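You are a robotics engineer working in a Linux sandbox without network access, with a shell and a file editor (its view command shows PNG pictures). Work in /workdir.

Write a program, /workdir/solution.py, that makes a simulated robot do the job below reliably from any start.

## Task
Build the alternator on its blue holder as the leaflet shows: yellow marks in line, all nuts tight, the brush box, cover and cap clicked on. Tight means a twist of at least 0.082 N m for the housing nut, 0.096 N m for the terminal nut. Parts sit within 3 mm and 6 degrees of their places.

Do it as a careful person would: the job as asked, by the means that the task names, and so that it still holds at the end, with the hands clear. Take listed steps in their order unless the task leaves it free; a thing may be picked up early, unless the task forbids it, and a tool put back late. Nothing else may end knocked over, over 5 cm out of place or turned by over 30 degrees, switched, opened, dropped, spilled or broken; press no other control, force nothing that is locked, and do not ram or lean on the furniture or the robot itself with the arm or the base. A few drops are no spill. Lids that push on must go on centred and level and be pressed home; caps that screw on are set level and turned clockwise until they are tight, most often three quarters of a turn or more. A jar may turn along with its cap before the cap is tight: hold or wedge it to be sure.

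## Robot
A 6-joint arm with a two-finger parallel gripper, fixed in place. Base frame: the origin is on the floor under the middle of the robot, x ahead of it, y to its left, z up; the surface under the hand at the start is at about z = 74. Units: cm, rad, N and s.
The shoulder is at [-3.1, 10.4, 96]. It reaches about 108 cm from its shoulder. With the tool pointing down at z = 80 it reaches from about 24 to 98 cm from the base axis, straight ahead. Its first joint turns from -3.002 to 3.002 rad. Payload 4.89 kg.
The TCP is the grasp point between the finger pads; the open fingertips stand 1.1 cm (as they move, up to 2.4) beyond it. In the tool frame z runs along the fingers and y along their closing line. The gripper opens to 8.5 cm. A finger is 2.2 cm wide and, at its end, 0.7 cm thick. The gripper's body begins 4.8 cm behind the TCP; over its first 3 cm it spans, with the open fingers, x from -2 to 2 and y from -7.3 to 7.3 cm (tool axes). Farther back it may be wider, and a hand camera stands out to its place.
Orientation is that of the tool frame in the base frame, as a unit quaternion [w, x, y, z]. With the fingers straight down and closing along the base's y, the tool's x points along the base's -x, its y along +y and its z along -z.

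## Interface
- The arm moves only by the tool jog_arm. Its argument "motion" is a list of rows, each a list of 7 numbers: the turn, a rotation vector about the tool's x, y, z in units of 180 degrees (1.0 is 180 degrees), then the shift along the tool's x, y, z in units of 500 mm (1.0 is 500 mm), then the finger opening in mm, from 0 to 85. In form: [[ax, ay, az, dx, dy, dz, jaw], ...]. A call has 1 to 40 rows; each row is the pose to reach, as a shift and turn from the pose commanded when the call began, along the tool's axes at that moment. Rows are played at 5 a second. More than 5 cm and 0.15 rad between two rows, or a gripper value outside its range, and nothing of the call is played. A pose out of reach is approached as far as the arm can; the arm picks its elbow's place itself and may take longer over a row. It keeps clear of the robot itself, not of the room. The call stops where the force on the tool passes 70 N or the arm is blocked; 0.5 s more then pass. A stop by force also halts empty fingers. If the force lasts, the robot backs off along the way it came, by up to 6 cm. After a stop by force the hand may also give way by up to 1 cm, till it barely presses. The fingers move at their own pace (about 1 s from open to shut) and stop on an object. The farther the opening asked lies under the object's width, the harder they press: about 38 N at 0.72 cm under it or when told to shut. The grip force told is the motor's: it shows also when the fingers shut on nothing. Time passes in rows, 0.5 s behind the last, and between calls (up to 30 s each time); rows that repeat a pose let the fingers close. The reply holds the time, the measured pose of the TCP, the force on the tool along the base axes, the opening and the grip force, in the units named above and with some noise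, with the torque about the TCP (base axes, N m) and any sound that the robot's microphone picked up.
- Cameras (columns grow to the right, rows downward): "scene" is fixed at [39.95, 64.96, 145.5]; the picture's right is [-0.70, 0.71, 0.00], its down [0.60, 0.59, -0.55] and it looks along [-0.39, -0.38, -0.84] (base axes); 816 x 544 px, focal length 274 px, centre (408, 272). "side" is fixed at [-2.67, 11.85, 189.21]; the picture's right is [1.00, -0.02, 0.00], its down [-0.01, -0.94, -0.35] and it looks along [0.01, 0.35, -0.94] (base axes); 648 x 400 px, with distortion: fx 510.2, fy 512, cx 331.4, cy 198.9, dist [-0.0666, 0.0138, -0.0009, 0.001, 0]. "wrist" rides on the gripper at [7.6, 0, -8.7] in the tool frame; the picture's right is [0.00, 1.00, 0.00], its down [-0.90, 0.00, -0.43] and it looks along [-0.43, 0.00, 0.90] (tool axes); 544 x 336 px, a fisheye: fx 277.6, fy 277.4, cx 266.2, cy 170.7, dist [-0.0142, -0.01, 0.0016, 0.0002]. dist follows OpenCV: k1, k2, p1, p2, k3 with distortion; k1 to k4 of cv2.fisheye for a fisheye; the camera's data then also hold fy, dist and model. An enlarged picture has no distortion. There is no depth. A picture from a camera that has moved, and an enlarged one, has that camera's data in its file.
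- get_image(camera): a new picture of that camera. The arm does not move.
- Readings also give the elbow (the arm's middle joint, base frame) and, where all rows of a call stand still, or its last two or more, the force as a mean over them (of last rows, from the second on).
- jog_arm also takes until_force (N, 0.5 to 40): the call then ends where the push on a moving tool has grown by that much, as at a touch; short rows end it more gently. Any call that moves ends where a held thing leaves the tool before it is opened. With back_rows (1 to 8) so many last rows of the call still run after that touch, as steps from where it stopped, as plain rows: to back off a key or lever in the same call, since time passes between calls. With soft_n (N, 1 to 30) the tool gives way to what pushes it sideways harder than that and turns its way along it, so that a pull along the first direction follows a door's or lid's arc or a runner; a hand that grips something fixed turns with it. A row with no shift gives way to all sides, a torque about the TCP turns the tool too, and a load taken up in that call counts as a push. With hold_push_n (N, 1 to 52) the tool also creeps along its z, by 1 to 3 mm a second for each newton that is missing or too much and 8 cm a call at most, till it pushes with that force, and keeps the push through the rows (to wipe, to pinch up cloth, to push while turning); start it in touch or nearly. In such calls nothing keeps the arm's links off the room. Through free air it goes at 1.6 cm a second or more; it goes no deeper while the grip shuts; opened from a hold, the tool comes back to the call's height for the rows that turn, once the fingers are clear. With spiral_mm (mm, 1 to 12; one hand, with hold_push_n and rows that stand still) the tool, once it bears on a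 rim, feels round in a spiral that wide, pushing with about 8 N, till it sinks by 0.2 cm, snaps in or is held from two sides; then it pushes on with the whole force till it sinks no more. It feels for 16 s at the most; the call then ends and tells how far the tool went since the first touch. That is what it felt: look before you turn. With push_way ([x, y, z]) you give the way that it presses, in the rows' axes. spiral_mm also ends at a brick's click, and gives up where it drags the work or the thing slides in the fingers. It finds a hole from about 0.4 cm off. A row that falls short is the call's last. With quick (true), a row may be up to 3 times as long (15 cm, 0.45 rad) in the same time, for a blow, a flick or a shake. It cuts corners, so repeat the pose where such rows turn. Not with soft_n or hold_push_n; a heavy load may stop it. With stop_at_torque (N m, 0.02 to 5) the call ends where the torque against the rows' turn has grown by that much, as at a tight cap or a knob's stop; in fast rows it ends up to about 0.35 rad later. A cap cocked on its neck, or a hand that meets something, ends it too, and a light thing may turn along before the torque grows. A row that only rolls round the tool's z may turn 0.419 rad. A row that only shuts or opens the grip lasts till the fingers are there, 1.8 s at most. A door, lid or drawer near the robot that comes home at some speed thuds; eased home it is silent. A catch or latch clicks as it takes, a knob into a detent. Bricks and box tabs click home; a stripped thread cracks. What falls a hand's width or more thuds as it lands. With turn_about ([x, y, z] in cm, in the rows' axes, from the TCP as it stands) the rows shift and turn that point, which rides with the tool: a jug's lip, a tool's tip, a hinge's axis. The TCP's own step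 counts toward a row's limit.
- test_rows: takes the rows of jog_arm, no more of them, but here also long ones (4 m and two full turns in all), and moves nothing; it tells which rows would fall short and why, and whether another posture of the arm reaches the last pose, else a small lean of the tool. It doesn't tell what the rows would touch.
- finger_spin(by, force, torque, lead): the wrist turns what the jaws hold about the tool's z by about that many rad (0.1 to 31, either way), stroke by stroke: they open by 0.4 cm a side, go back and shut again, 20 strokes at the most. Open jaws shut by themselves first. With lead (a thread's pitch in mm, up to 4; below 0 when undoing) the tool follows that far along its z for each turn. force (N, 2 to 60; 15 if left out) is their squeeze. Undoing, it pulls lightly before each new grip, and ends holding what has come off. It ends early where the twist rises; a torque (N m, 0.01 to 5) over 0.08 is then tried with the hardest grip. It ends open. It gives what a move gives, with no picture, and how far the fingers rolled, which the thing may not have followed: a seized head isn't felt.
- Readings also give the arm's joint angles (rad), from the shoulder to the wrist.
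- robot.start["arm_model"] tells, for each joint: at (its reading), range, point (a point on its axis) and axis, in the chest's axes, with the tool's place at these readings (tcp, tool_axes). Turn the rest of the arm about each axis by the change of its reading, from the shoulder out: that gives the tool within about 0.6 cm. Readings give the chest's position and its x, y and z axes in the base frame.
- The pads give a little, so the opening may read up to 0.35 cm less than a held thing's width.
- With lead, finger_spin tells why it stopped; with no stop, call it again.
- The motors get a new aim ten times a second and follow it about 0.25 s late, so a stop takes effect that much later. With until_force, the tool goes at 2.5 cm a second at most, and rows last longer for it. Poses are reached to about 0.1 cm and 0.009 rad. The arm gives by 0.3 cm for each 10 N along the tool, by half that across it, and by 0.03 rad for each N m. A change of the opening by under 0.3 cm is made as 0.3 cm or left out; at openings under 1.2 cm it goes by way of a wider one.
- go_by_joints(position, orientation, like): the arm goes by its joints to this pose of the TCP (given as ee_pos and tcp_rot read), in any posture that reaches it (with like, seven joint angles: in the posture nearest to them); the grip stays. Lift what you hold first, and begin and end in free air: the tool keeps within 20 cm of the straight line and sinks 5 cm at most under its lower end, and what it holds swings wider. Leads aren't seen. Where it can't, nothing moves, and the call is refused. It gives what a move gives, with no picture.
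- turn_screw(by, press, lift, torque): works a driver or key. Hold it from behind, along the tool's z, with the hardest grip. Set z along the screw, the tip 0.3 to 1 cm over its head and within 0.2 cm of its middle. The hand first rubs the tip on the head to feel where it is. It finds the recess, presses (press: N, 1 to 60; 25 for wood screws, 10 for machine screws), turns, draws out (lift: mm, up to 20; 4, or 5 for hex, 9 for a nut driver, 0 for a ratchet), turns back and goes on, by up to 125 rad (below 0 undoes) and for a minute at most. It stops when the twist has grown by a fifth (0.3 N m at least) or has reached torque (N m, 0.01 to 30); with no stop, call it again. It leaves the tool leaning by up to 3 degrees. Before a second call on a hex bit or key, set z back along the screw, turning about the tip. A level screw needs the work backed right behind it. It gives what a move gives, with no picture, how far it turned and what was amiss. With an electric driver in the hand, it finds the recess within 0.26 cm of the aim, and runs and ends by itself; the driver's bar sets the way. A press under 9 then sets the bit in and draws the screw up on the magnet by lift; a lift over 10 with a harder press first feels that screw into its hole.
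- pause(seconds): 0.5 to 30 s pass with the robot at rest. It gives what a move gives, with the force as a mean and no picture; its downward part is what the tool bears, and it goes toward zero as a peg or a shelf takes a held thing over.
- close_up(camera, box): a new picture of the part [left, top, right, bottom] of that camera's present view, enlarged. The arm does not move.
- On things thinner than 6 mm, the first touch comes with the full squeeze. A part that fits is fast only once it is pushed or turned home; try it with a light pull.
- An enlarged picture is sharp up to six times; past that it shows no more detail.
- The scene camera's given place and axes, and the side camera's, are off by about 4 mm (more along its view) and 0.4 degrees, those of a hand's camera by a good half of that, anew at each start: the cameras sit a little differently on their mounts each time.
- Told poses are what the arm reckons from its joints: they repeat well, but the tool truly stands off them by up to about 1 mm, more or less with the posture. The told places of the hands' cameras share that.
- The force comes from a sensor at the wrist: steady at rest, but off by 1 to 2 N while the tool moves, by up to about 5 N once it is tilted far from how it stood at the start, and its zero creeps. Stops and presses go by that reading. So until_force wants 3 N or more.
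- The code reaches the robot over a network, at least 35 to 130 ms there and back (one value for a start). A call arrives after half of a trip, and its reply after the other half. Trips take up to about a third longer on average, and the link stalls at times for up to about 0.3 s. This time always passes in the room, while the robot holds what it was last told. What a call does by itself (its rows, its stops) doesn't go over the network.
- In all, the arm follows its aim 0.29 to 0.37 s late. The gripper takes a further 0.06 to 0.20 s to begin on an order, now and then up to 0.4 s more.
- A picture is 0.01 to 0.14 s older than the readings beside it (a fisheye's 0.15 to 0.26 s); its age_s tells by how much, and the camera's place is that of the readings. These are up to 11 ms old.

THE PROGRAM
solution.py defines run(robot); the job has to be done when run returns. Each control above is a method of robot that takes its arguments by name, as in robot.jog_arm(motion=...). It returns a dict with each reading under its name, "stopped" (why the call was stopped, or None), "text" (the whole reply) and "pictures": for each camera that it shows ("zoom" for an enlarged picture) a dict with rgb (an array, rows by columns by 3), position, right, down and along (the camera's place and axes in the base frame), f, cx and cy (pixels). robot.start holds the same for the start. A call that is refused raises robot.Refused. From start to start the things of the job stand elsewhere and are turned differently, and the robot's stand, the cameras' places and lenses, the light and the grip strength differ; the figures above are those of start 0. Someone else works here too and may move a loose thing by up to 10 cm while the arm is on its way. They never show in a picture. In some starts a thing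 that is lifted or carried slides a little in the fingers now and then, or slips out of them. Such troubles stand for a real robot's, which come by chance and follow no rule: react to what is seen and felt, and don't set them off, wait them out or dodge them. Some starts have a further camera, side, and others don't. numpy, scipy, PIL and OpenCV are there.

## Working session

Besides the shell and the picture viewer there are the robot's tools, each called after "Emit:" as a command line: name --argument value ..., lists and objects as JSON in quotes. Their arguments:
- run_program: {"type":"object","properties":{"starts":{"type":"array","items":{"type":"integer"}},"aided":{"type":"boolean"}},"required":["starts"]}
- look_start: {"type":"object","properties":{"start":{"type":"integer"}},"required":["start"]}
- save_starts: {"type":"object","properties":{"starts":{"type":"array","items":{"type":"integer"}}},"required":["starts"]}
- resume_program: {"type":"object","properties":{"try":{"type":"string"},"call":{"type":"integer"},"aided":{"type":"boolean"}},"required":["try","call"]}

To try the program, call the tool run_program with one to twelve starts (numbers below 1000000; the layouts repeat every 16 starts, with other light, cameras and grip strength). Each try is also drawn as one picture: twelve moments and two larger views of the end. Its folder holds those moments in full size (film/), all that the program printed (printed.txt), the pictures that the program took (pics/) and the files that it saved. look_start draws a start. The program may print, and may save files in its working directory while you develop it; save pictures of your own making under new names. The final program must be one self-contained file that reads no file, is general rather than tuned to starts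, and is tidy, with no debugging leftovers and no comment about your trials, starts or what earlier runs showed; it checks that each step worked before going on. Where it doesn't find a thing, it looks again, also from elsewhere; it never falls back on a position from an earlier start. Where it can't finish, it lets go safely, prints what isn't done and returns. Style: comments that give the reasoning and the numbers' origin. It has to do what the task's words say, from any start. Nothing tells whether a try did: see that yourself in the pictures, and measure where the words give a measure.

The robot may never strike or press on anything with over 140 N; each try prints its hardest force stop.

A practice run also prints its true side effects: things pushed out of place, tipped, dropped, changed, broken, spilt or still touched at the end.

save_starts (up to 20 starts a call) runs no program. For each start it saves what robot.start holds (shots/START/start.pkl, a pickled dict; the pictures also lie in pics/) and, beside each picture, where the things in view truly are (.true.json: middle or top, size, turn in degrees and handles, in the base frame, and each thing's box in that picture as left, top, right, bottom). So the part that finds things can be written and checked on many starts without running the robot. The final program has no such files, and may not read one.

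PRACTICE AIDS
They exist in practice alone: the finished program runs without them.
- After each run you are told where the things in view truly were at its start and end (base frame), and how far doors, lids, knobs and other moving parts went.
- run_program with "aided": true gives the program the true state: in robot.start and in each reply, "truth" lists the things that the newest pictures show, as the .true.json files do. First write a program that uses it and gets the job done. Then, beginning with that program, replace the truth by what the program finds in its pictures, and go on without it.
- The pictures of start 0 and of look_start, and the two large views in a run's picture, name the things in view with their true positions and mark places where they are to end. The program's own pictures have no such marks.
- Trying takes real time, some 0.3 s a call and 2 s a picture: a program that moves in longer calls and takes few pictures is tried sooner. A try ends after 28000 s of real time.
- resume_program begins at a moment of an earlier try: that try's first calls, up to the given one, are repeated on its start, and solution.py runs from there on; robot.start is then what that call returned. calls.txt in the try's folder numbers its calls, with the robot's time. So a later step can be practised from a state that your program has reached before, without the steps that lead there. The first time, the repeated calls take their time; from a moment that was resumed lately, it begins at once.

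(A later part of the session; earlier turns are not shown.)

```bash
cd /workdir && cat src/h_job.py
```

```text
# ------------------------------------------------------------------------------------------
# The job
# ------------------------------------------------------------------------------------------

SEATED = 0.22           # of the 3 mm that a part may be off
CLICKS = ("brush box", "cover", "cap")
# Of the 0.105 rad that a part may be turned.  Past 0.04, the bush no longer fits between stud and cover.
TURN_PLAY, COVER_PLAY = 0.06, 0.025
PITCH = 0.125
FLAT = PI / 3           # from one flat of a nut to the next
STUD_TIP = Shape(0.06, 0).ring(0.2, 0.0).wall(0.283, -1.2, -0.2).solid(0.283, -1.5, -0.1)
STUD_TOP, TERMINAL_TOP = 13.4, 18.47
NUT_PLAY = 0.8          # the fingers open this much wider than a nut, to pass its corners
TIGHT = {"housing nut": 0.082, "terminal nut": 0.096}       # N m, as the task asks
TWIST_MARGIN = 0.07     # a reading errs by 0.012 N m, and the thread's own friction is 0.01
SNUG = 0.09             # while the hand rolls, the reading's noise reaches 0.05


class Builder(Handler):
    def __init__(self, robot):
        super().__init__(robot)
        self.stack = None       # the frame in which the seats lie

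    def part(self, name):
        """The loose part of that name that is nearest to the hand."""
        loose = [part for part in self.parts if part.name == name and not part.built]
        return min(loose, key=lambda part: norm(part.pose.p - self.arm.tool.p) if part.pose else math.inf)

    def seats(self, name, at=None):
        height, place, yaws, _ = SEATS[name]
        at = place if at is None else at
        if yaws is None:
            # A nut is set on with the hand as far back as it may roll, for a long first stroke.
            p = self.stack.out([*at, height])
            return [Pose.level(p, hand_yaw(self.arm.rolled(p, self.sweep(at)[0])) - PI / 2)]
        return [self.stack @ Pose.level((*at, height), yaw) for yaw in yaws]

    def sweep(self, at):
        """How far the hand may roll either way at a nut."""
        way = TERMINAL - at
        if not 0.1 < norm(way) < 4.0:
            return -2.65, 2.65
        # Beside the terminal stud, only the hand's narrow side clears it, and by 30 degrees at most.
        p, yaw = self.stack.out([*at, 15.0]), self.stack.yaw + math.atan2(way[1], way[0])
        middle = min((self.arm.roll(hand_pose(p, yaw + flip)) for flip in (0, PI)), key=abs)
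        return middle - FLAT / 2, middle + FLAT / 2

    def hemmed_in(self, part, seats):
        """Whether a part stands where the alternator will, or so near that it could not be taken then."""
        finished, own = self.finished(), part.columns()
        near = (cdist(own[:, :2], finished[:, :2]) - own[:, 2:3] - finished[:, 2]).min()
        # The hand that puts in the first parts needs 5 cm beside the housing, below the rotor's top.
        return near < (5.0 if SHAPES[part.name].height > 8 else 1.0) or near < 20 and not self.choices(
            part, seats, np.vstack([self.columns(but=part), finished]))

    def make_room(self):
        """Moves the parts aside that are hemmed in.  One that has toppled is first stood up."""
        for name in list(SEATS)[1:]:
            seats = self.seats(name, STUDS[0] if name == "housing nut" else None)
            for part in 2 * [part for part in self.standing() if part.name == name]:
                if self.hemmed_in(part, seats):
                    say("make room", name)  #D
                    self.persist(part, functools.partial(self.shift, part, seats))

    def persist(self, part, step):
        """Does a step, and after a trouble sorts things out and does it again."""
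        last = None
        for _ in range(9):
            try:
                if last:
                    self.recover(part, last)
                if not part.pose:
                    self.search_for(part)
                return step()
            except Trouble as trouble:
                print(f"Trying again: {trouble}.")
                last = trouble
        raise GiveUp(f"the {part.name} would not go in")

    def recover(self, part, trouble):
        arm = self.arm
        arm.rest(1.0)
        if self.holding():
            self.put_back()
        elif self.held:
            self.let_go()
            self.withdraw()
            self.search_for(part)
        else:
            arm.fingers(max(arm.jaw, arm.opening + NUT_PLAY * part.built))
            self.withdraw()
            if isinstance(trouble, Gone) or part.pose and self.perched(part) and not part.built:
                self.search_for(part)

    def put_back(self):
        """Draws the held part off the stack, if it is there, and stands it on the bench."""
        arm = self.arm
        if norm((arm.tool.p - self.holder.pose.p)[:2]) < 7:
            height, _, _, above = SEATS[self.held.name]
            arm.move(arm.aim.raised(max(0.0, above - self.depth(self.holder.pose.raised(height)))), 1.0)
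        self.set_down()

    def fetch(self, part, seats):
        """Takes a part so that it can be built in.  If need be, it is first moved or stood up."""
        for _ in range(6):
            if self.take(part, seats):
                return
            self.shift(part, seats)
        raise GiveUp(f"the fingers cannot get at the {part.name}")

    def bring(self, part, seats):
        """Fetches a part and holds it over the handiest of its like seats."""
        arm, above = self.arm, SEATS[part.name][3]
        arm.snapped = False
        self.fetch(part, seats)
        loose = np.vstack([self.others] + [other.columns() for other in self.standing() if not other.built])

        def merit(seat):
            hand = self.hand_for(seat)
            return (arm.reaches(hand), min(gap(hand.out(hand_points(round(arm.opening + 1.5, 1))), loose), 1.5)
                    - 0.1 * abs(arm.roll(hand) - arm.roll(arm.tool)))

        seat = max(seats, key=merit)
        self.go(self.hand_for(seat).raised(above + 1.0))
        arm.rest()
        self.check_hand()
        arm.move(self.hand_for(seat).raised(above), 0.5)
        return seat

    def sight(self, seat, at, height):
        """Shifts a seat by as much as the stud under the held part stands off its place."""
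        tip = Pose(self.stack.out([*at, height]))
        view = self.eye.look(tip.p - 0.5 * UP, 1.5)
        seen = fit(STUD_TIP, tip, [view], (0.15, 0.15, 0.01, 0, 0, 0))
        note("stud", type("P", (), dict(name="stud", shape=STUD_TIP)), seen, view, support(STUD_TIP, seen, view), tip, seen)  #D
        if support(STUD_TIP, seen, view) > 0.5 and norm(seen.p - tip.p) < 0.3:
            seat = seat.shifted((seen.p - tip.p) * [1, 1, 0])
        self.arm.move(self.hand_for(seat).raised(height - self.stack.into(seat.p)[2] + 0.5), 0.5)
        return seat

    def lower(self, seat, short=0.0):
        """Lowers the held part until it rests, at most `short` over the seat."""
        arm = self.arm
        arm.feel(self.hand_for(seat).raised(-0.4), 6.0, 0.3)
        st(self, "lowered", seat)  #D
        # It may have slid on the way down, and a click cannot be undone.
        with contextlib.suppress(Trouble):
            for _ in range(3):
                if self.depth(seat) < short + SEATED and self.held.name not in CLICKS or not self.check_hand():
                    break
                arm.move(self.hand_for(seat).raised(self.depth(seat) + 0.4), 0.3)
                arm.feel(self.hand_for(seat).raised(-0.4), 6.0, 0.3)
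                st(self, "lowered again", seat)  #D
        if self.depth(seat) > short + SEATED:
            arm.press(10.0, spiral_mm=3)
            st(self, "spiral", seat)  #D
            arm.feel(arm.aim.raised(-self.depth(seat) - 0.4), 6.0, 0.3)
            st(self, "lowered", seat)  #D
        if self.depth(seat) > short + SEATED:
            raise Trouble(f"the {self.held.name} stopped {self.depth(seat):.1f} cm short of its seat")

    def push(self, part, seat, force):
        """Presses on the part's middle with the shut fingers.  Tells how far it then stood over its seat."""
        arm = self.arm
        top = max(z for x, y, _, z in part.shape.bulk if x == y == 0)
        hand = Pose(seat.p + (top + tip_reach(0)) * UP, hand_pose(seat.p, hand_yaw(arm.tool)).R)
        arm.move(hand.raised(2.0), 1.0)
        arm.fingers(0.0)
        arm.feel(hand.raised(-0.4), 4.0, 0.2)
        arm.press(force, 8)
        st(self, "pushed"); say("   over seat", arm.tool.p[2] - hand.p[2], arm.heard)  #D
        over = arm.tool.p[2] - hand.p[2]
        arm.move(hand.raised(2.0), 1.0)
        return over

    def measure(self, part, seat):
        """Looks at a part on the stack from two places.  Tells how well its outline then fits."""
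        arm, views = self.arm, []
        self.withdraw()
        arm.jaw = WIDE_OPEN
        hand = hand_pose(seat.p + (part.shape.height + 4.5 + 1.2 * part.shape.size) * UP, hand_yaw(arm.tool))
        for back in (3, -5):
            self.go(self.drawn_back(hand.shifted(back * hand.R[:, 0])))
            arm.rest()
            views.append(self.look_at(part, seat, 1.2))
        # A fit that begins at the seat could latch on to the wrong edges of a part that stands high or turned.
        starts = ((0.0, 0.0), (0.3, 0.0), (0.6, 0.0), (0.9, 0.0), (0.1, 0.06), (0.1, -0.06))
        poses = [fit(part.shape, seat @ Pose.level(high * UP, yaw), views, (0.1, 0.1, 0.3, 0.02, 0.02, 0.03))
                 for high, yaw in starts[:6 if part.name in CLICKS else 4]]
        scores = [mean_support(part.shape, pose, views) for pose in poses]
        best = int(np.argmax([scores[0] + 0.05] + scores[1:]))
        pose = part.pose = poses[best]
        for k, view in enumerate(views): note(f"ver{k}", part, pose, view, support(part.shape, pose, view), quiet=True)  #D
        say("CONFIRM", part.name, self.holder.pose.into(pose.p), "off", pose.p - seat.p, f"tilt {pose.tilt:.3f} yaw {wrap(pose.yaw - seat.yaw):.3f} sup", np.array(scores))  #D
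        return scores[best]

    def confirm(self, part, seat):
        """Checks that a part sits within the 3 mm and 6 degrees allowed."""
        score, pose = self.measure(part, seat), part.pose
        off = pose.p - seat.p
        if score < 0.25 or norm(off[:2]) > 0.3 or abs(off[2]) > 0.33 or norm(rotvec(pose.R @ seat.R.T)) > 0.1:
            raise Trouble(f"the {part.name} does not sit right")
        part.built = True

    def set_in(self, part, short=0.0):
        """Brings a part to rest at most `short` over its seat.  One that has fallen in by itself stays there."""
        seats, grip = self.seats(part.name), GRIPS[part.name][0]
        play = COVER_PLAY if part.name == "cover" else TURN_PLAY
        homes = [seat for seat in seats if norm((part.pose.p - seat.p)[:2]) < 0.25
                 and -0.3 < part.pose.p[2] - seat.p[2] < short + SEATED and part.pose.tilt + part.shape.tilt < 0.08
                 and (not part.shape.period or abs(wrap(part.pose.yaw - seat.yaw)) < play)]
        for seat in homes:
            if self.go_to_any([self.drawn_back(seat @ grip.hand(yaw)) for yaw in grip.yaws]):
                return seat
        seat = self.bring(part, seats)
        if part.name in ("rectifier", "bush", "cap"):
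            seat = self.sight(seat, TERMINAL, TERMINAL_TOP)
        self.lower(seat, short)
        return seat

    def lay(self, part):
        """A part that goes in by its weight."""
        # The outer finger meets the housing's rim just before the stator is home.
        seat = self.set_in(part, 0.25 * (part.name == "stator"))
        if self.held:
            self.let_go()
        self.confirm(part, seat)
        if part.name == "slip ring housing":
            # It has a millimetre of play on the studs, and carries all that follows.
            self.stack = Pose.level([*part.pose.p[:2], self.bench], part.pose.yaw)

    def sink(self, part):
        """The large bearing: the fingers meet its seat's rim 0.75 cm before it is home."""
        seat = self.set_in(part, 0.75)
        if self.held:
            self.let_go(0.6)
        if self.push(part, seat, 15.0) > SEATED:
            part.pose = seat.raised(1.0)
            raise Trouble(f"the {part.name} is cocked in its seat")
        self.confirm(part, seat)

    def click(self, part):
        """A part that snaps on.  That is for good, so the cover, which has least play, is measured before."""
        arm = self.arm
        seat = self.set_in(part, 0.5)
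        if self.held and part.name != "cover":
            arm.press(20.0, 8)
            st(self, "pressed", seat)  #D
            arm.move(arm.aim.raised(0.03 * arm.force[2]))
        if self.held:
            self.let_go(0.8)
        if part.name == "cover" and not arm.snapped:
            self.measure(part, seat)
            say("cover turned by", wrap(part.pose.yaw - seat.yaw))  #D
            if abs(wrap(part.pose.yaw - seat.yaw)) > COVER_PLAY:
                raise Trouble("the cover's hole is not centred on the terminal stud")
        for force in (35.0, 50.0):      # the cover takes about 28 N
            if not arm.snapped:
                self.push(part, seat, force)
        if not arm.snapped:
            raise Trouble(f"the {part.name} did not click")
        self.confirm(part, seat)

    def nut_hand(self, nut):
        """The hand on two of a nut's flats, rolled back as far as it may be."""
        grip = GRIPS[nut.name][0]
        hand = Pose.level(nut.pose.p, nut.pose.yaw) @ grip.hand(grip.yaws[0])
        low = self.sweep(nut.stud)[0] - 0.1
        return self.arm.rolled(hand.p, low + (self.arm.roll(hand) - low) % FLAT)

    def get_onto(self, nut):
        """Lowers the open fingers round a nut on its stud."""
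        hand = self.nut_hand(nut)
        self.arm.jaw = GRIPS[nut.name][0].width + NUT_PLAY
        self.go(self.drawn_back(hand, self.arm.jaw))
        if not self.arm.feel(hand, 6.0, 0.45):
            raise Trouble(f"the fingers touched something at the {nut.name}")

    def regrip(self, nut):
        arm, width = self.arm, GRIPS[nut.name][0].width
        if not arm.regrip(self.nut_hand(nut), width + NUT_PLAY, width - HARD_GRIP) or arm.opening < width - 0.4:
            raise Trouble(f"the fingers lost the {nut.name}")

    def turn_nut(self, nut, angle, **how):
        """One stroke, of that angle at most.  Tells whether it went all the way."""
        arm = self.arm
        start = arm.roll(arm.tool)
        through = arm.stroke(min(angle, self.sweep(nut.stud)[1] - arm.roll(arm.aim)), **how)
        z = nut.pose.p[2] - PITCH * (arm.roll(arm.tool) - start) / (2 * PI)
        nut.pose = Pose.level([*nut.pose.p[:2], max(z, self.bench + SEATS[nut.name][0])], hand_yaw(arm.tool) - PI / 2)
        say(f"  stroke {arm.roll(arm.tool) - start:.2f} z {z - self.bench:.3f} w {arm.opening} F", arm.force, "T", arm.torque[2], arm.stopped[:40], arm.heard)  #D
        return through

    def start_nut(self, nut, stud):
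        """Sets a nut on a stud and gives it a first turn, with a light push so that the thread takes."""
        top = TERMINAL_TOP if nut.name == "terminal nut" else STUD_TOP
        seat = self.sight(self.bring(nut, self.seats(nut.name, stud)), stud, top)
        # It slips over the stud's point and rests on the thread, 0.65 cm below the tip.
        self.lower(seat, top - 0.6 - SEATS[nut.name][0])
        nut.pose, nut.stud, nut.built, self.held = seat.raised(self.depth(seat)), stud, True, None
        self.turn_nut(nut, 2 * PI, hold_push_n=4.0)

    def run_down(self, nut):
        """Turns a nut until it bears on its seat."""
        arm, floor = self.arm, self.bench + SEATS[nut.name][0]
        if norm(arm.tool.p - self.nut_hand(nut).p) > 0.6:
            self.get_onto(nut)
        low, high = self.sweep(nut.stud)
        turns, bears = (nut.pose.p[2] - floor) / PITCH + 2, False
        for _ in range(math.ceil(turns * 2 * PI / (high - low))):
            self.regrip(nut)
            bears = not self.turn_nut(nut, 2 * PI, stop_at_torque=SNUG) and nut.pose.p[2] < floor + 0.2
            if bears:
                break
        if not self.leave_nut(nut) or not bears:
            raise Trouble(f"the {nut.name} is not down yet")

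    def leave_nut(self, nut):
        """Lets go of a nut and measures it.  Tells whether it is down on its seat."""
        axis, floor = nut.pose.p[:2], self.bench + SEATS[nut.name][0]
        self.arm.fingers(GRIPS[nut.name][0].width + NUT_PLAY)
        self.measure(nut, nut.pose)
        # The stud, as the nut was set on it, tells the axis better than these pictures do.
        nut.pose = Pose.level([*axis, max(floor, nut.pose.p[2] - 0.04)], nut.pose.yaw)
        return nut.pose.p[2] < floor + SEATED

    def tighten(self, nut):
        """Turns a nut on in small steps, until it stands the twist that makes it tight.  Tells how far it went."""
        arm, width, wanted = self.arm, GRIPS[nut.name][0].width, TIGHT[nut.name] + TWIST_MARGIN
        self.get_onto(nut)
        zero = 0.0
        for _ in range(3):
            arm.rest()
            zero += arm.torque[2] / 3
        arm.fingers(width - HARD_GRIP)
        twists, turned = [0.0], 0.0
        while turned < 2 * PI:
            if arm.roll(arm.aim) > self.sweep(nut.stud)[1] - 0.05:
                self.regrip(nut)
            # On a nut that stands fast the twist grows by up to 0.8 N m a radian, so no step overshoots.
            step = max(0.05, 1.2 * (wanted - twists[-1]))
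            self.turn_nut(nut, step)
            twists.append(arm.torque[2] - zero)
            turned += step
            # Where the flats have prised the fingers this far apart, they are about to slip over the corners.
            if min(twists[-2:]) > wanted or arm.opening > 1.1 * width and twists[-1] > wanted - TWIST_MARGIN / 2:
                say("tight", nut.name, zero, np.array(twists), turned)  #D
                nut.tight = True
                break
        if not self.leave_nut(nut) or not nut.tight:
            nut.tight = False
            raise Trouble(f"the {nut.name} is not tight yet")
        return turned

    def fasten(self, name, studs):
        """All the nuts of a kind are run down before any is made tight."""
        nuts = []
        for stud in studs:
            nut = self.part(name)
            self.persist(nut, functools.partial(self.start_nut, nut, stud))
            self.persist(nut, functools.partial(self.run_down, nut))
            nuts.append(nut)
            checkpoint(self, name)  #D
        # A nut that still goes a good way draws the housing down, and may slacken those before it.
        for _ in range(3):
            turned = [self.persist(nut, functools.partial(self.tighten, nut)) for nut in nuts]
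            if max(turned[1:], default=0.0) < 0.8:
                break

    def build(self):
        try:
            self.survey()
        except Trouble as trouble:
            print(f"Looking again: {trouble}.")
            self.withdraw()
            self.survey()
        self.stack, self.holder.built = self.holder.pose, True
        checkpoint(self, "survey")  #D
        self.make_room()
        self.assemble(SEATS)

    def assemble(self, names):
        for name in names:
            if name == "housing nut":
                self.fasten(name, [STUDS[k] for k in (0, 2, 1, 3)])     # crosswise
            elif name == "terminal nut":
                self.fasten(name, [TERMINAL])
            else:
                step = self.click if name in CLICKS else self.sink if name == "large bearing" else self.lay
                part = self.part(name)
                self.persist(part, functools.partial(step, part))
            print(f"Done: {name}.")
            checkpoint(self, name)  #D

    def undone(self):
        return [part.name + (" (not tight)" if part.built else "") for part in self.parts
                if not part.built or part.name in TIGHT and not part.tight]

    def leave(self):
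        """Sets down what the hand still holds, and takes the hand clear."""
        with contextlib.suppress(Trouble, GiveUp, self.robot.Refused):
            if self.held:
                self.put_back()
        with contextlib.suppress(Trouble, self.robot.Refused):
            if not self.held:
                self.arm.fingers(max(self.arm.jaw, self.arm.opening + 0.6))
            self.withdraw()
            self.arm.move(self.arm.aim.raised(5.0))


def run(robot):
    robot = Spy(robot)  #D
    builder = Builder(robot)
    try:
        builder.build()
        print("The alternator is built.")
    except (Trouble, GiveUp, robot.Refused) as reason:
        print(f"Stopped, as {reason}.  Not done: {', '.join(builder.undone())}.")
    builder.leave()
```

```bash
cd /workdir && cat src/g_hand.py
```

```text
# ------------------------------------------------------------------------------------------
# Handling: taking a part, carrying it and setting it down
# ------------------------------------------------------------------------------------------

class Gone(Trouble):
    """The part is not where it was."""


class Choice:
    """One way to take a part, and the hand's path from there if it has to be stood up."""

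    def __init__(self, pose, grip, in_part, lean):
        self.pose = self.frame = pose       # the part's own pose, and the one for which the hand is set
        self.grip, self.lean = grip, lean
        self.hand, self.over = pose @ in_part, pose @ in_part.raised(1.5)
        self.wide = round(grip.width + grip.spare, 1)
        self.tipping = []


class Handler(Scout):
    def __init__(self, robot):
        super().__init__(robot)
        self.grip = self.in_camera = self.bias = self.held_support = None

    def look_at(self, part, pose, margin):
        return self.eye.look(pose.out(part.shape.middle), part.shape.size + margin)

    def finished(self):
        """The room that the alternator will take up."""
        return np.vstack([SHAPES[name].columns(self.holder.pose.raised(SEATS[name][0]))
                          for name in ("drive end housing", "slip ring housing", "cover")])

    def room(self, hand, points, columns):
        """How near hand and arm come to anything at a pose; below zero if the arm cannot take it."""
        arm = self.arm
        # With its wrist nearer than 33 cm, the arm comes close to the robot's body.
        cramped = max(0.0, 33 - arm.polar(hand.out([0, 0, -24.2]))[0])
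        points = hand.out(points)
        if not arm.reaches(hand) or cramped > 4 or points[:, 2].min() < self.bench + 0.05:
            return -1.0
        links = arm.links(hand)
        return min(gap(points, columns), gap(links, columns), links[:, 2].min() - self.bench - 1.0,
                   1.3 - 0.2 * cramped)

    def tipping(self, part, choice, columns):
        """The path on which the hand stands a toppled part up, and the room along it."""
        shape, then = part.shape, part.tipped()
        in_part = (choice.pose @ shape.rest).inverse() @ choice.hand
        points = hand_points(choice.wide, 1.5)
        clear = np.where(points[:, 2] < -2, 1.0, 0.15)      # of the bench, for knuckles and fingertips
        options = [(-1.0, [])]
        # The heavy rotor should pivot on its foot; where there is no room for that, the foot is dragged.
        for drag in (0.0, 0.5, 1.0):
            path = []
            for tilt in np.linspace(shape.tilt, then.tilt, 2 + int((shape.tilt - then.tilt) / 0.09))[1:]:
                hand = choice.pose @ shape.leaning(tilt) @ in_part
                rise = max(0.25, (self.bench + clear - hand.out(points)[:, 2]).max())
                path.append(hand.shifted(drag * (choice.hand.p - hand.p) * [1, 1, 0] + rise * UP))
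            stands = then.columns(path[-1] @ (then.rest @ in_part).inverse())
            # A small part falls by the last rise when it is let go; after more than 1.3 cm it might tumble.
            if rise < 1.3 and gap(np.c_[stands[:, :2], np.full(len(stands), self.bench)], columns) > 0.7:
                options.append((min(self.room(hand, points, columns) for hand in path[::-3]) - 0.2 * drag, path))
        return max(options, key=lambda option: option[0])

    def choices(self, part, seats=None, columns=None):
        """The ways to take a part, best first.  With seats: only those, from above, that can build it in."""
        arm, shape, perched, found = self.arm, part.shape, self.perched(part), []
        if seats and shape.tilt:
            return []
        columns = self.columns(but=part) if columns is None else columns
        loose = np.vstack([self.others] + [other.columns() for other in self.standing(part) if not other.built])
        grips, leans = part.grips(), (0.0, 0.2, -0.2, 0.4, -0.4, 0.6, -0.6, 0.8, -0.8, 0.95)
        for grip in grips[:1] if seats else grips:
            for yaw, lean in itertools.product(grip.yaws, leans[:1] if seats else leans):
                in_part, points = grip.hand(yaw, lean), hand_points(round(grip.width + grip.spare, 1))
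                body = in_part.out(points[points[:, 2] < -2])       # knuckles and camera must clear the bench
                if part.in_the_way(grip, in_part.out(points)) or body[:, 2].min() < 1.5:
                    continue
                if perched:     # then other things may also be in the way of the fingers' closing
                    points = np.vstack([points, hand_points(grip.width)])
                if seats and not any(arm.reaches(seat @ in_part) and gap((seat @ in_part).out(points), loose) > 0.5
                                     for seat in seats):
                    continue
                stand_ins = part.stand_ins() if perched and not seats and not lean else []
                for pose, flaw in [(pose, None) for pose in part.alike()] + stand_ins:
                    choice = Choice(pose, grip, in_part, lean)
                    if flaw is not None:
                        choice.pose = part.pose
                    room = self.room(choice.hand, points, columns) if arm.reaches(choice.hand.raised(8)) else -1.0
                    bumps = part.bumps(choice.hand)
                    if room > (0.45 if seats else 0.1) and bumps < 2:
                        merit = room - 1.2 * abs(lean) - (flaw or 0.0)
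                        # A hand that leans towards a toppled part's top leans the other way once that stands.
                        after = abs(shape.tilt - part.tipped().tilt - lean * math.cos(yaw))
                        tips = shape.tilt and grip is grips[0] and after < 1.3 and not perched
                        further, path = self.tipping(part, choice, columns) if tips else (0, [])
                        if further > 0.1:
                            merit, choice.tipping = 3.0 + min(room, further) - 1.2 * max(abs(lean), after), path
                        merit -= bumps + 0.1 * abs(arm.roll(choice.hand) - arm.roll(arm.tool))
                        found.append((merit, choice))
        return [choice for _, choice in sorted(found, key=lambda entry: -entry[0])]

    def choose(self, part, seats):
        """The best way that the arm can get to, with the path to where the hand begins to feel its way in."""
        for choice in self.choices(part, seats)[:4 if seats else 12]:
            stage = self.drawn_back(choice.over, choice.wide)
            self.arm.jaw = choice.wide
            path = self.plan(stage, then=[choice.hand] + choice.tipping)
            if path:
                return choice, path
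        return None, None

    def inspect(self, part, hand=None):
        """Measures a loose part closely, if possible with the hand turned as it will be to take it."""
        arm, shape, foot = self.arm, part.shape, part.pose.p * [1, 1, 0] + self.bench * UP
        arm.jaw = WIDE_OPEN
        # Seen from nearly straight above, an error in height does not shift the part.
        distance = 3.5 + 1.2 * shape.size + shape.height - shape.middle[2]
        hands = [hand, arm.rolled(hand.p, math.copysign(2.7, arm.roll(hand)), hand.R[:, 2])] if hand else []
        r, bearing = arm.polar(foot)
        outwards = turn(-0.7 * ramp(r, 75, 100) * heading(bearing + PI / 2)) @ -UP
        middle = part.pose.out(shape.middle)
        goals = [self.drawn_back(Pose(middle, hand.R) @ Pose((-aside, 0, -distance)))
                 for hand in hands + [arm.rolled(middle, roll, outwards) for roll in (1.3, -1.3)]
                 for aside in (6.5 - 0.5 * shape.size, 1.0, -2.0)]
        if not self.go_to_any(sorted(goals, key=lambda goal: norm(goal.p - middle) > distance + 14)):
            raise GiveUp(f"the arm cannot get to the {part.name}")
        arm.rest()
        views = [self.look_at(part, part.pose, 1.5)]
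        score, pose = find(shape, views, foot, 1.5)
        note("look", part, pose, views[0], score)  #D
        # Upright, a small part's outline fits by 0.9 or more; the rotor's, with its claws, by about 0.65.
        if part.name in TOPPLED and (part.lost or shape.tilt or score < (0.56 if part.name == "rotor" else 0.75)):
            # A second view, from a little aside, tells how it lies.
            if self.go_to_any([self.drawn_back(arm.aim @ Pose((0, aside, 0))) for aside in (4.5, -4.5)]):
                arm.rest()
                views.append(self.look_at(part, part.pose, 1.5))
            score, pose, shape = max(((*find(shape, views, foot, 1.5), shape) for shape in postures(part.name)),
                                     key=lambda entry: entry[0])
            note(f"look2_{shape.tilt:.1f}", type("P", (), dict(name=part.name, shape=shape)), pose, views[-1], score)  #D
        if score < (0.42 if part.name == "rotor" else 0.5):
            part.missed.append(part.pose.p)
            raise Gone(f"the {part.name} is not where it was")
        part.shape, part.pose = shape, pose

    def take(self, part, seats=None):
        """Takes a part up, and turns it upright if it has toppled.  Returns the way it did, if there was one."""
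        arm = self.arm
        choice, path = self.choose(part, seats)
        perched = self.perched(part)    # then it has just been measured from two sides
        # One that was lost, and seems out of the fingers' reach, may only have been misjudged from afar.
        for _ in range(2 * bool((choice or part.lost) and not perched)):
            self.inspect(part, choice and choice.hand)
            choice, path = self.choose(part, seats)
            if not choice or not seats or abs(arm.roll(choice.hand) - arm.roll(arm.tool)) < 0.6:
                break
        if not choice:
            return None
        grip, hand, stage = choice.grip, choice.hand, path[-1]
        arm.follow(path)
        if not (arm.feel(choice.over, 6.0, 0.5) if choice.lean else True) or not arm.feel(hand, 6.0, 0.45):
            part.bumped.append(hand)
            arm.move(stage, 1.0)
            raise Trouble(f"the fingers touched something at the {part.name}")
        arm.fingers(grip.width - HARD_GRIP)
        say("gripped", part.name, arm.opening, arm.force, arm.tool.p - hand.p, "lean", choice.lean)  #D
        # The pads give a little; on nothing, the fingers would shut by all that was asked.
        if not -0.4 < arm.opening - grip.width < 0.25 + abs(choice.lean):
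            part.bumped.append(hand)
            arm.fingers(max(choice.wide, arm.opening + 0.6))
            arm.move(stage, 1.5)
            raise Trouble(f"the fingers did not get the {part.name}")
        view = self.look_at(part, choice.pose, 0.6)
        slack = (0.04, 0.2, part.shape.on_bench[2] / 2, 0.005, 0.005, 0.05)     # the fingers have centred it
        pose = fit(part.shape, choice.pose, [view], slack, axes=arm.tool.R)
        note("grip", part, pose, view, support(part.shape, pose, view), arm.tool.inverse() @ choice.pose, arm.tool.inverse() @ pose)  #D
        hangs = part.name == "rotor" and part.shape.tilt and grip.width < 2 and not choice.tipping
        if choice.tipping or hangs:
            part.shape, pose = part.tipped(), pose @ part.shape.rest @ part.tipped().rest.inverse()
        # Left free, the fit settles a hair beside the true pose.  It will do the same in later pictures.
        seen = fit_held(part.shape, pose, view)
        self.held, self.grip, self.bias = part, grip, seen.inverse() @ pose
        self.note_hold(seen, view)
        if hangs:
            self.let_hang()
        elif perched:
            # It may be cocked on a stud or in a bore, so it is levelled as it begins to rise.
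            half = part.shape.height / 2
            foot = choice.frame.out(half * UP) + (0.8 + part.shape.size * pose.tilt / 2 - half) * UP
            level = Pose.level(foot, choice.frame.yaw)
            arm.follow(arm.line(arm.aim, level @ choice.frame.inverse() @ hand, 0.3, 0.04))
            underside = (arm.aim @ self.in_hand).out(part.shape.underside())
            arm.move(arm.aim.raised(lift_needed(underside, self.columns())), 1.0)
        else:
            arm.follow(choice.tipping or arm.line(arm.aim, choice.over, 0.6) + arm.line(choice.over, stage, 1.5))
        if not self.holding():
            raise Trouble(f"the {part.name} did not come along")
        return choice

    def let_hang(self):
        """Lifted by its end, the heavy rotor swings down between the pads.  Measures how it then hangs."""
        arm, shape = self.arm, self.held.shape
        pivot = Pose(self.in_hand.out(TOPPLED_GRIPS["rotor"][0][1]))
        arm.move(arm.aim.raised(shape.height), 0.6)
        arm.rest()
        view = self.eye.look(arm.tool.p - 4 * UP, 10.0)
        swings = [arm.tool @ pivot @ Pose(R=turn([0, a, 0])) @ pivot.inverse() @ self.in_hand
                  for a in np.arange(-2.2, 2.2, 0.06)]
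        _, pose = best_of(shape, [fit_held(shape, pose, view) for pose in swings], [view])
        note("hang", self.held, pose, view, support(shape, pose, view))  #D
        self.bias = Pose()
        self.note_hold(pose, view)

    def holding(self):
        return self.held and self.arm.opening > self.grip.width - 0.5

    def note_hold(self, seen, view):
        self.in_hand, self.in_camera = self.arm.tool.inverse() @ seen @ self.bias, view.camera.inverse() @ seen
        self.held_support = support(self.held.shape, seen, view)

    def check_hand(self):
        """Looks whether the held part has slid, and measures it anew.  Tells whether it had."""
        view = self.look_at(self.held, self.arm.tool @ self.in_hand, 1.0)
        old = view.camera @ self.in_camera
        score, pose = find_held(self.held.shape, old, view, self.held_support)
        note("hand", self.held, pose, view, score, view.tool.inverse() @ old, view.tool.inverse() @ pose)  #D
        if score < 0.6 * self.held_support:
            raise Trouble(f"the {self.held.name} no longer sits as it did in the fingers")
        self.note_hold(pose, view)
        return pose is not old

    def hand_for(self, seat):
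        return seat @ self.in_hand.inverse()

    def depth(self, seat):
        """How far the held part still stands over a seat."""
        return (self.arm.tool @ self.in_hand).p[2] - seat.p[2]

    def let_go(self, spare=None):
        self.held.pose, self.held = self.arm.tool @ self.in_hand, None
        self.arm.fingers(self.grip.width + (spare or self.grip.spare))

    def withdraw(self):
        """Straight up, clear of everything."""
        self.arm.move(self.drawn_back(self.arm.aim.raised(1.5), self.arm.jaw), 1.5)

    def free_places(self, part):
        """Level poses on the bench within easy reach, with room all round, the nearest first."""
        arm = self.arm
        columns = np.vstack([self.columns(but=part), self.finished()])
        # The place from which it was taken has not served.
        spots = self.spots[[42 < arm.polar(spot)[0] < 80 and norm(spot - part.pose.p) > 5 for spot in self.spots]]
        room = (cdist(spots[:, :2], columns[:, :2]) - columns[:, 2]).min(1) - min(part.shape.size, 6.0)
        here = arm.tool @ self.in_hand
        for k in np.argsort(0.05 * np.linalg.norm(spots - here.p, axis=1) - np.minimum(room, 6.0))[:6]:
            swing = arm.polar(spots[k])[1] - arm.polar(here.p)[1]
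            for extra in (0.0, 0.8, -0.8, 1.6, -1.6):
                yield Pose.level([*spots[k, :2], self.bench], here.yaw + swing + extra)

    def stand(self, place):
        """Lowers the held part on to the bench beneath it and lets go.  Tells whether it got there."""
        arm, part = self.arm, self.held
        arm.rest()
        with contextlib.suppress(Trouble):
            self.check_hand()
        hand = self.hand_for(place)
        if arm.feel(hand.raised(1.6), 6.0, 0.5):
            arm.feel(hand.raised(-0.5), 4.0, 0.2)
        say("set down", part.name, place.p, self.depth(place))  #D
        if self.depth(place) > 1.4:
            arm.move(arm.aim.raised(3.0), 1.0)
            return False
        self.let_go()
        part.pose = Pose.level([*part.pose.p[:2], self.bench], part.pose.yaw)
        self.withdraw()
        return True

    def set_down(self, seats=None):
        """Sets the held part down in a free place where it can be stood up, or taken for those seats."""
        part = self.held
        for place in self.free_places(part):
            hand, part.pose = self.hand_for(place), place
            if self.room(hand.raised(1.0), hand_points(round(self.arm.opening + 1.5, 1)), self.columns()) < 0.5:
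                continue
            if part.shape.tilt and not any(choice.tipping for choice in self.choices(part)):
                continue
            if seats and not part.shape.tilt and not self.choices(part, seats):
                continue
            if self.go_to_any([hand.raised(3.0)]) and self.stand(place):
                return
        raise GiveUp(f"there is no place to set the {part.name} down")

    def shift(self, part, seats):
        """Stands a toppled part up, or brings a part from an awkward place to a free one."""
        choice = self.take(part)
        if not choice:
            part.missed.append(part.pose.p)
            raise Gone(f"the fingers cannot get at what seems to be the {part.name}")
        here = self.arm.tool @ self.in_hand
        if not (choice.tipping and self.stand(Pose.level([*here.p[:2], self.bench], here.yaw))):
            self.set_down(seats)
```

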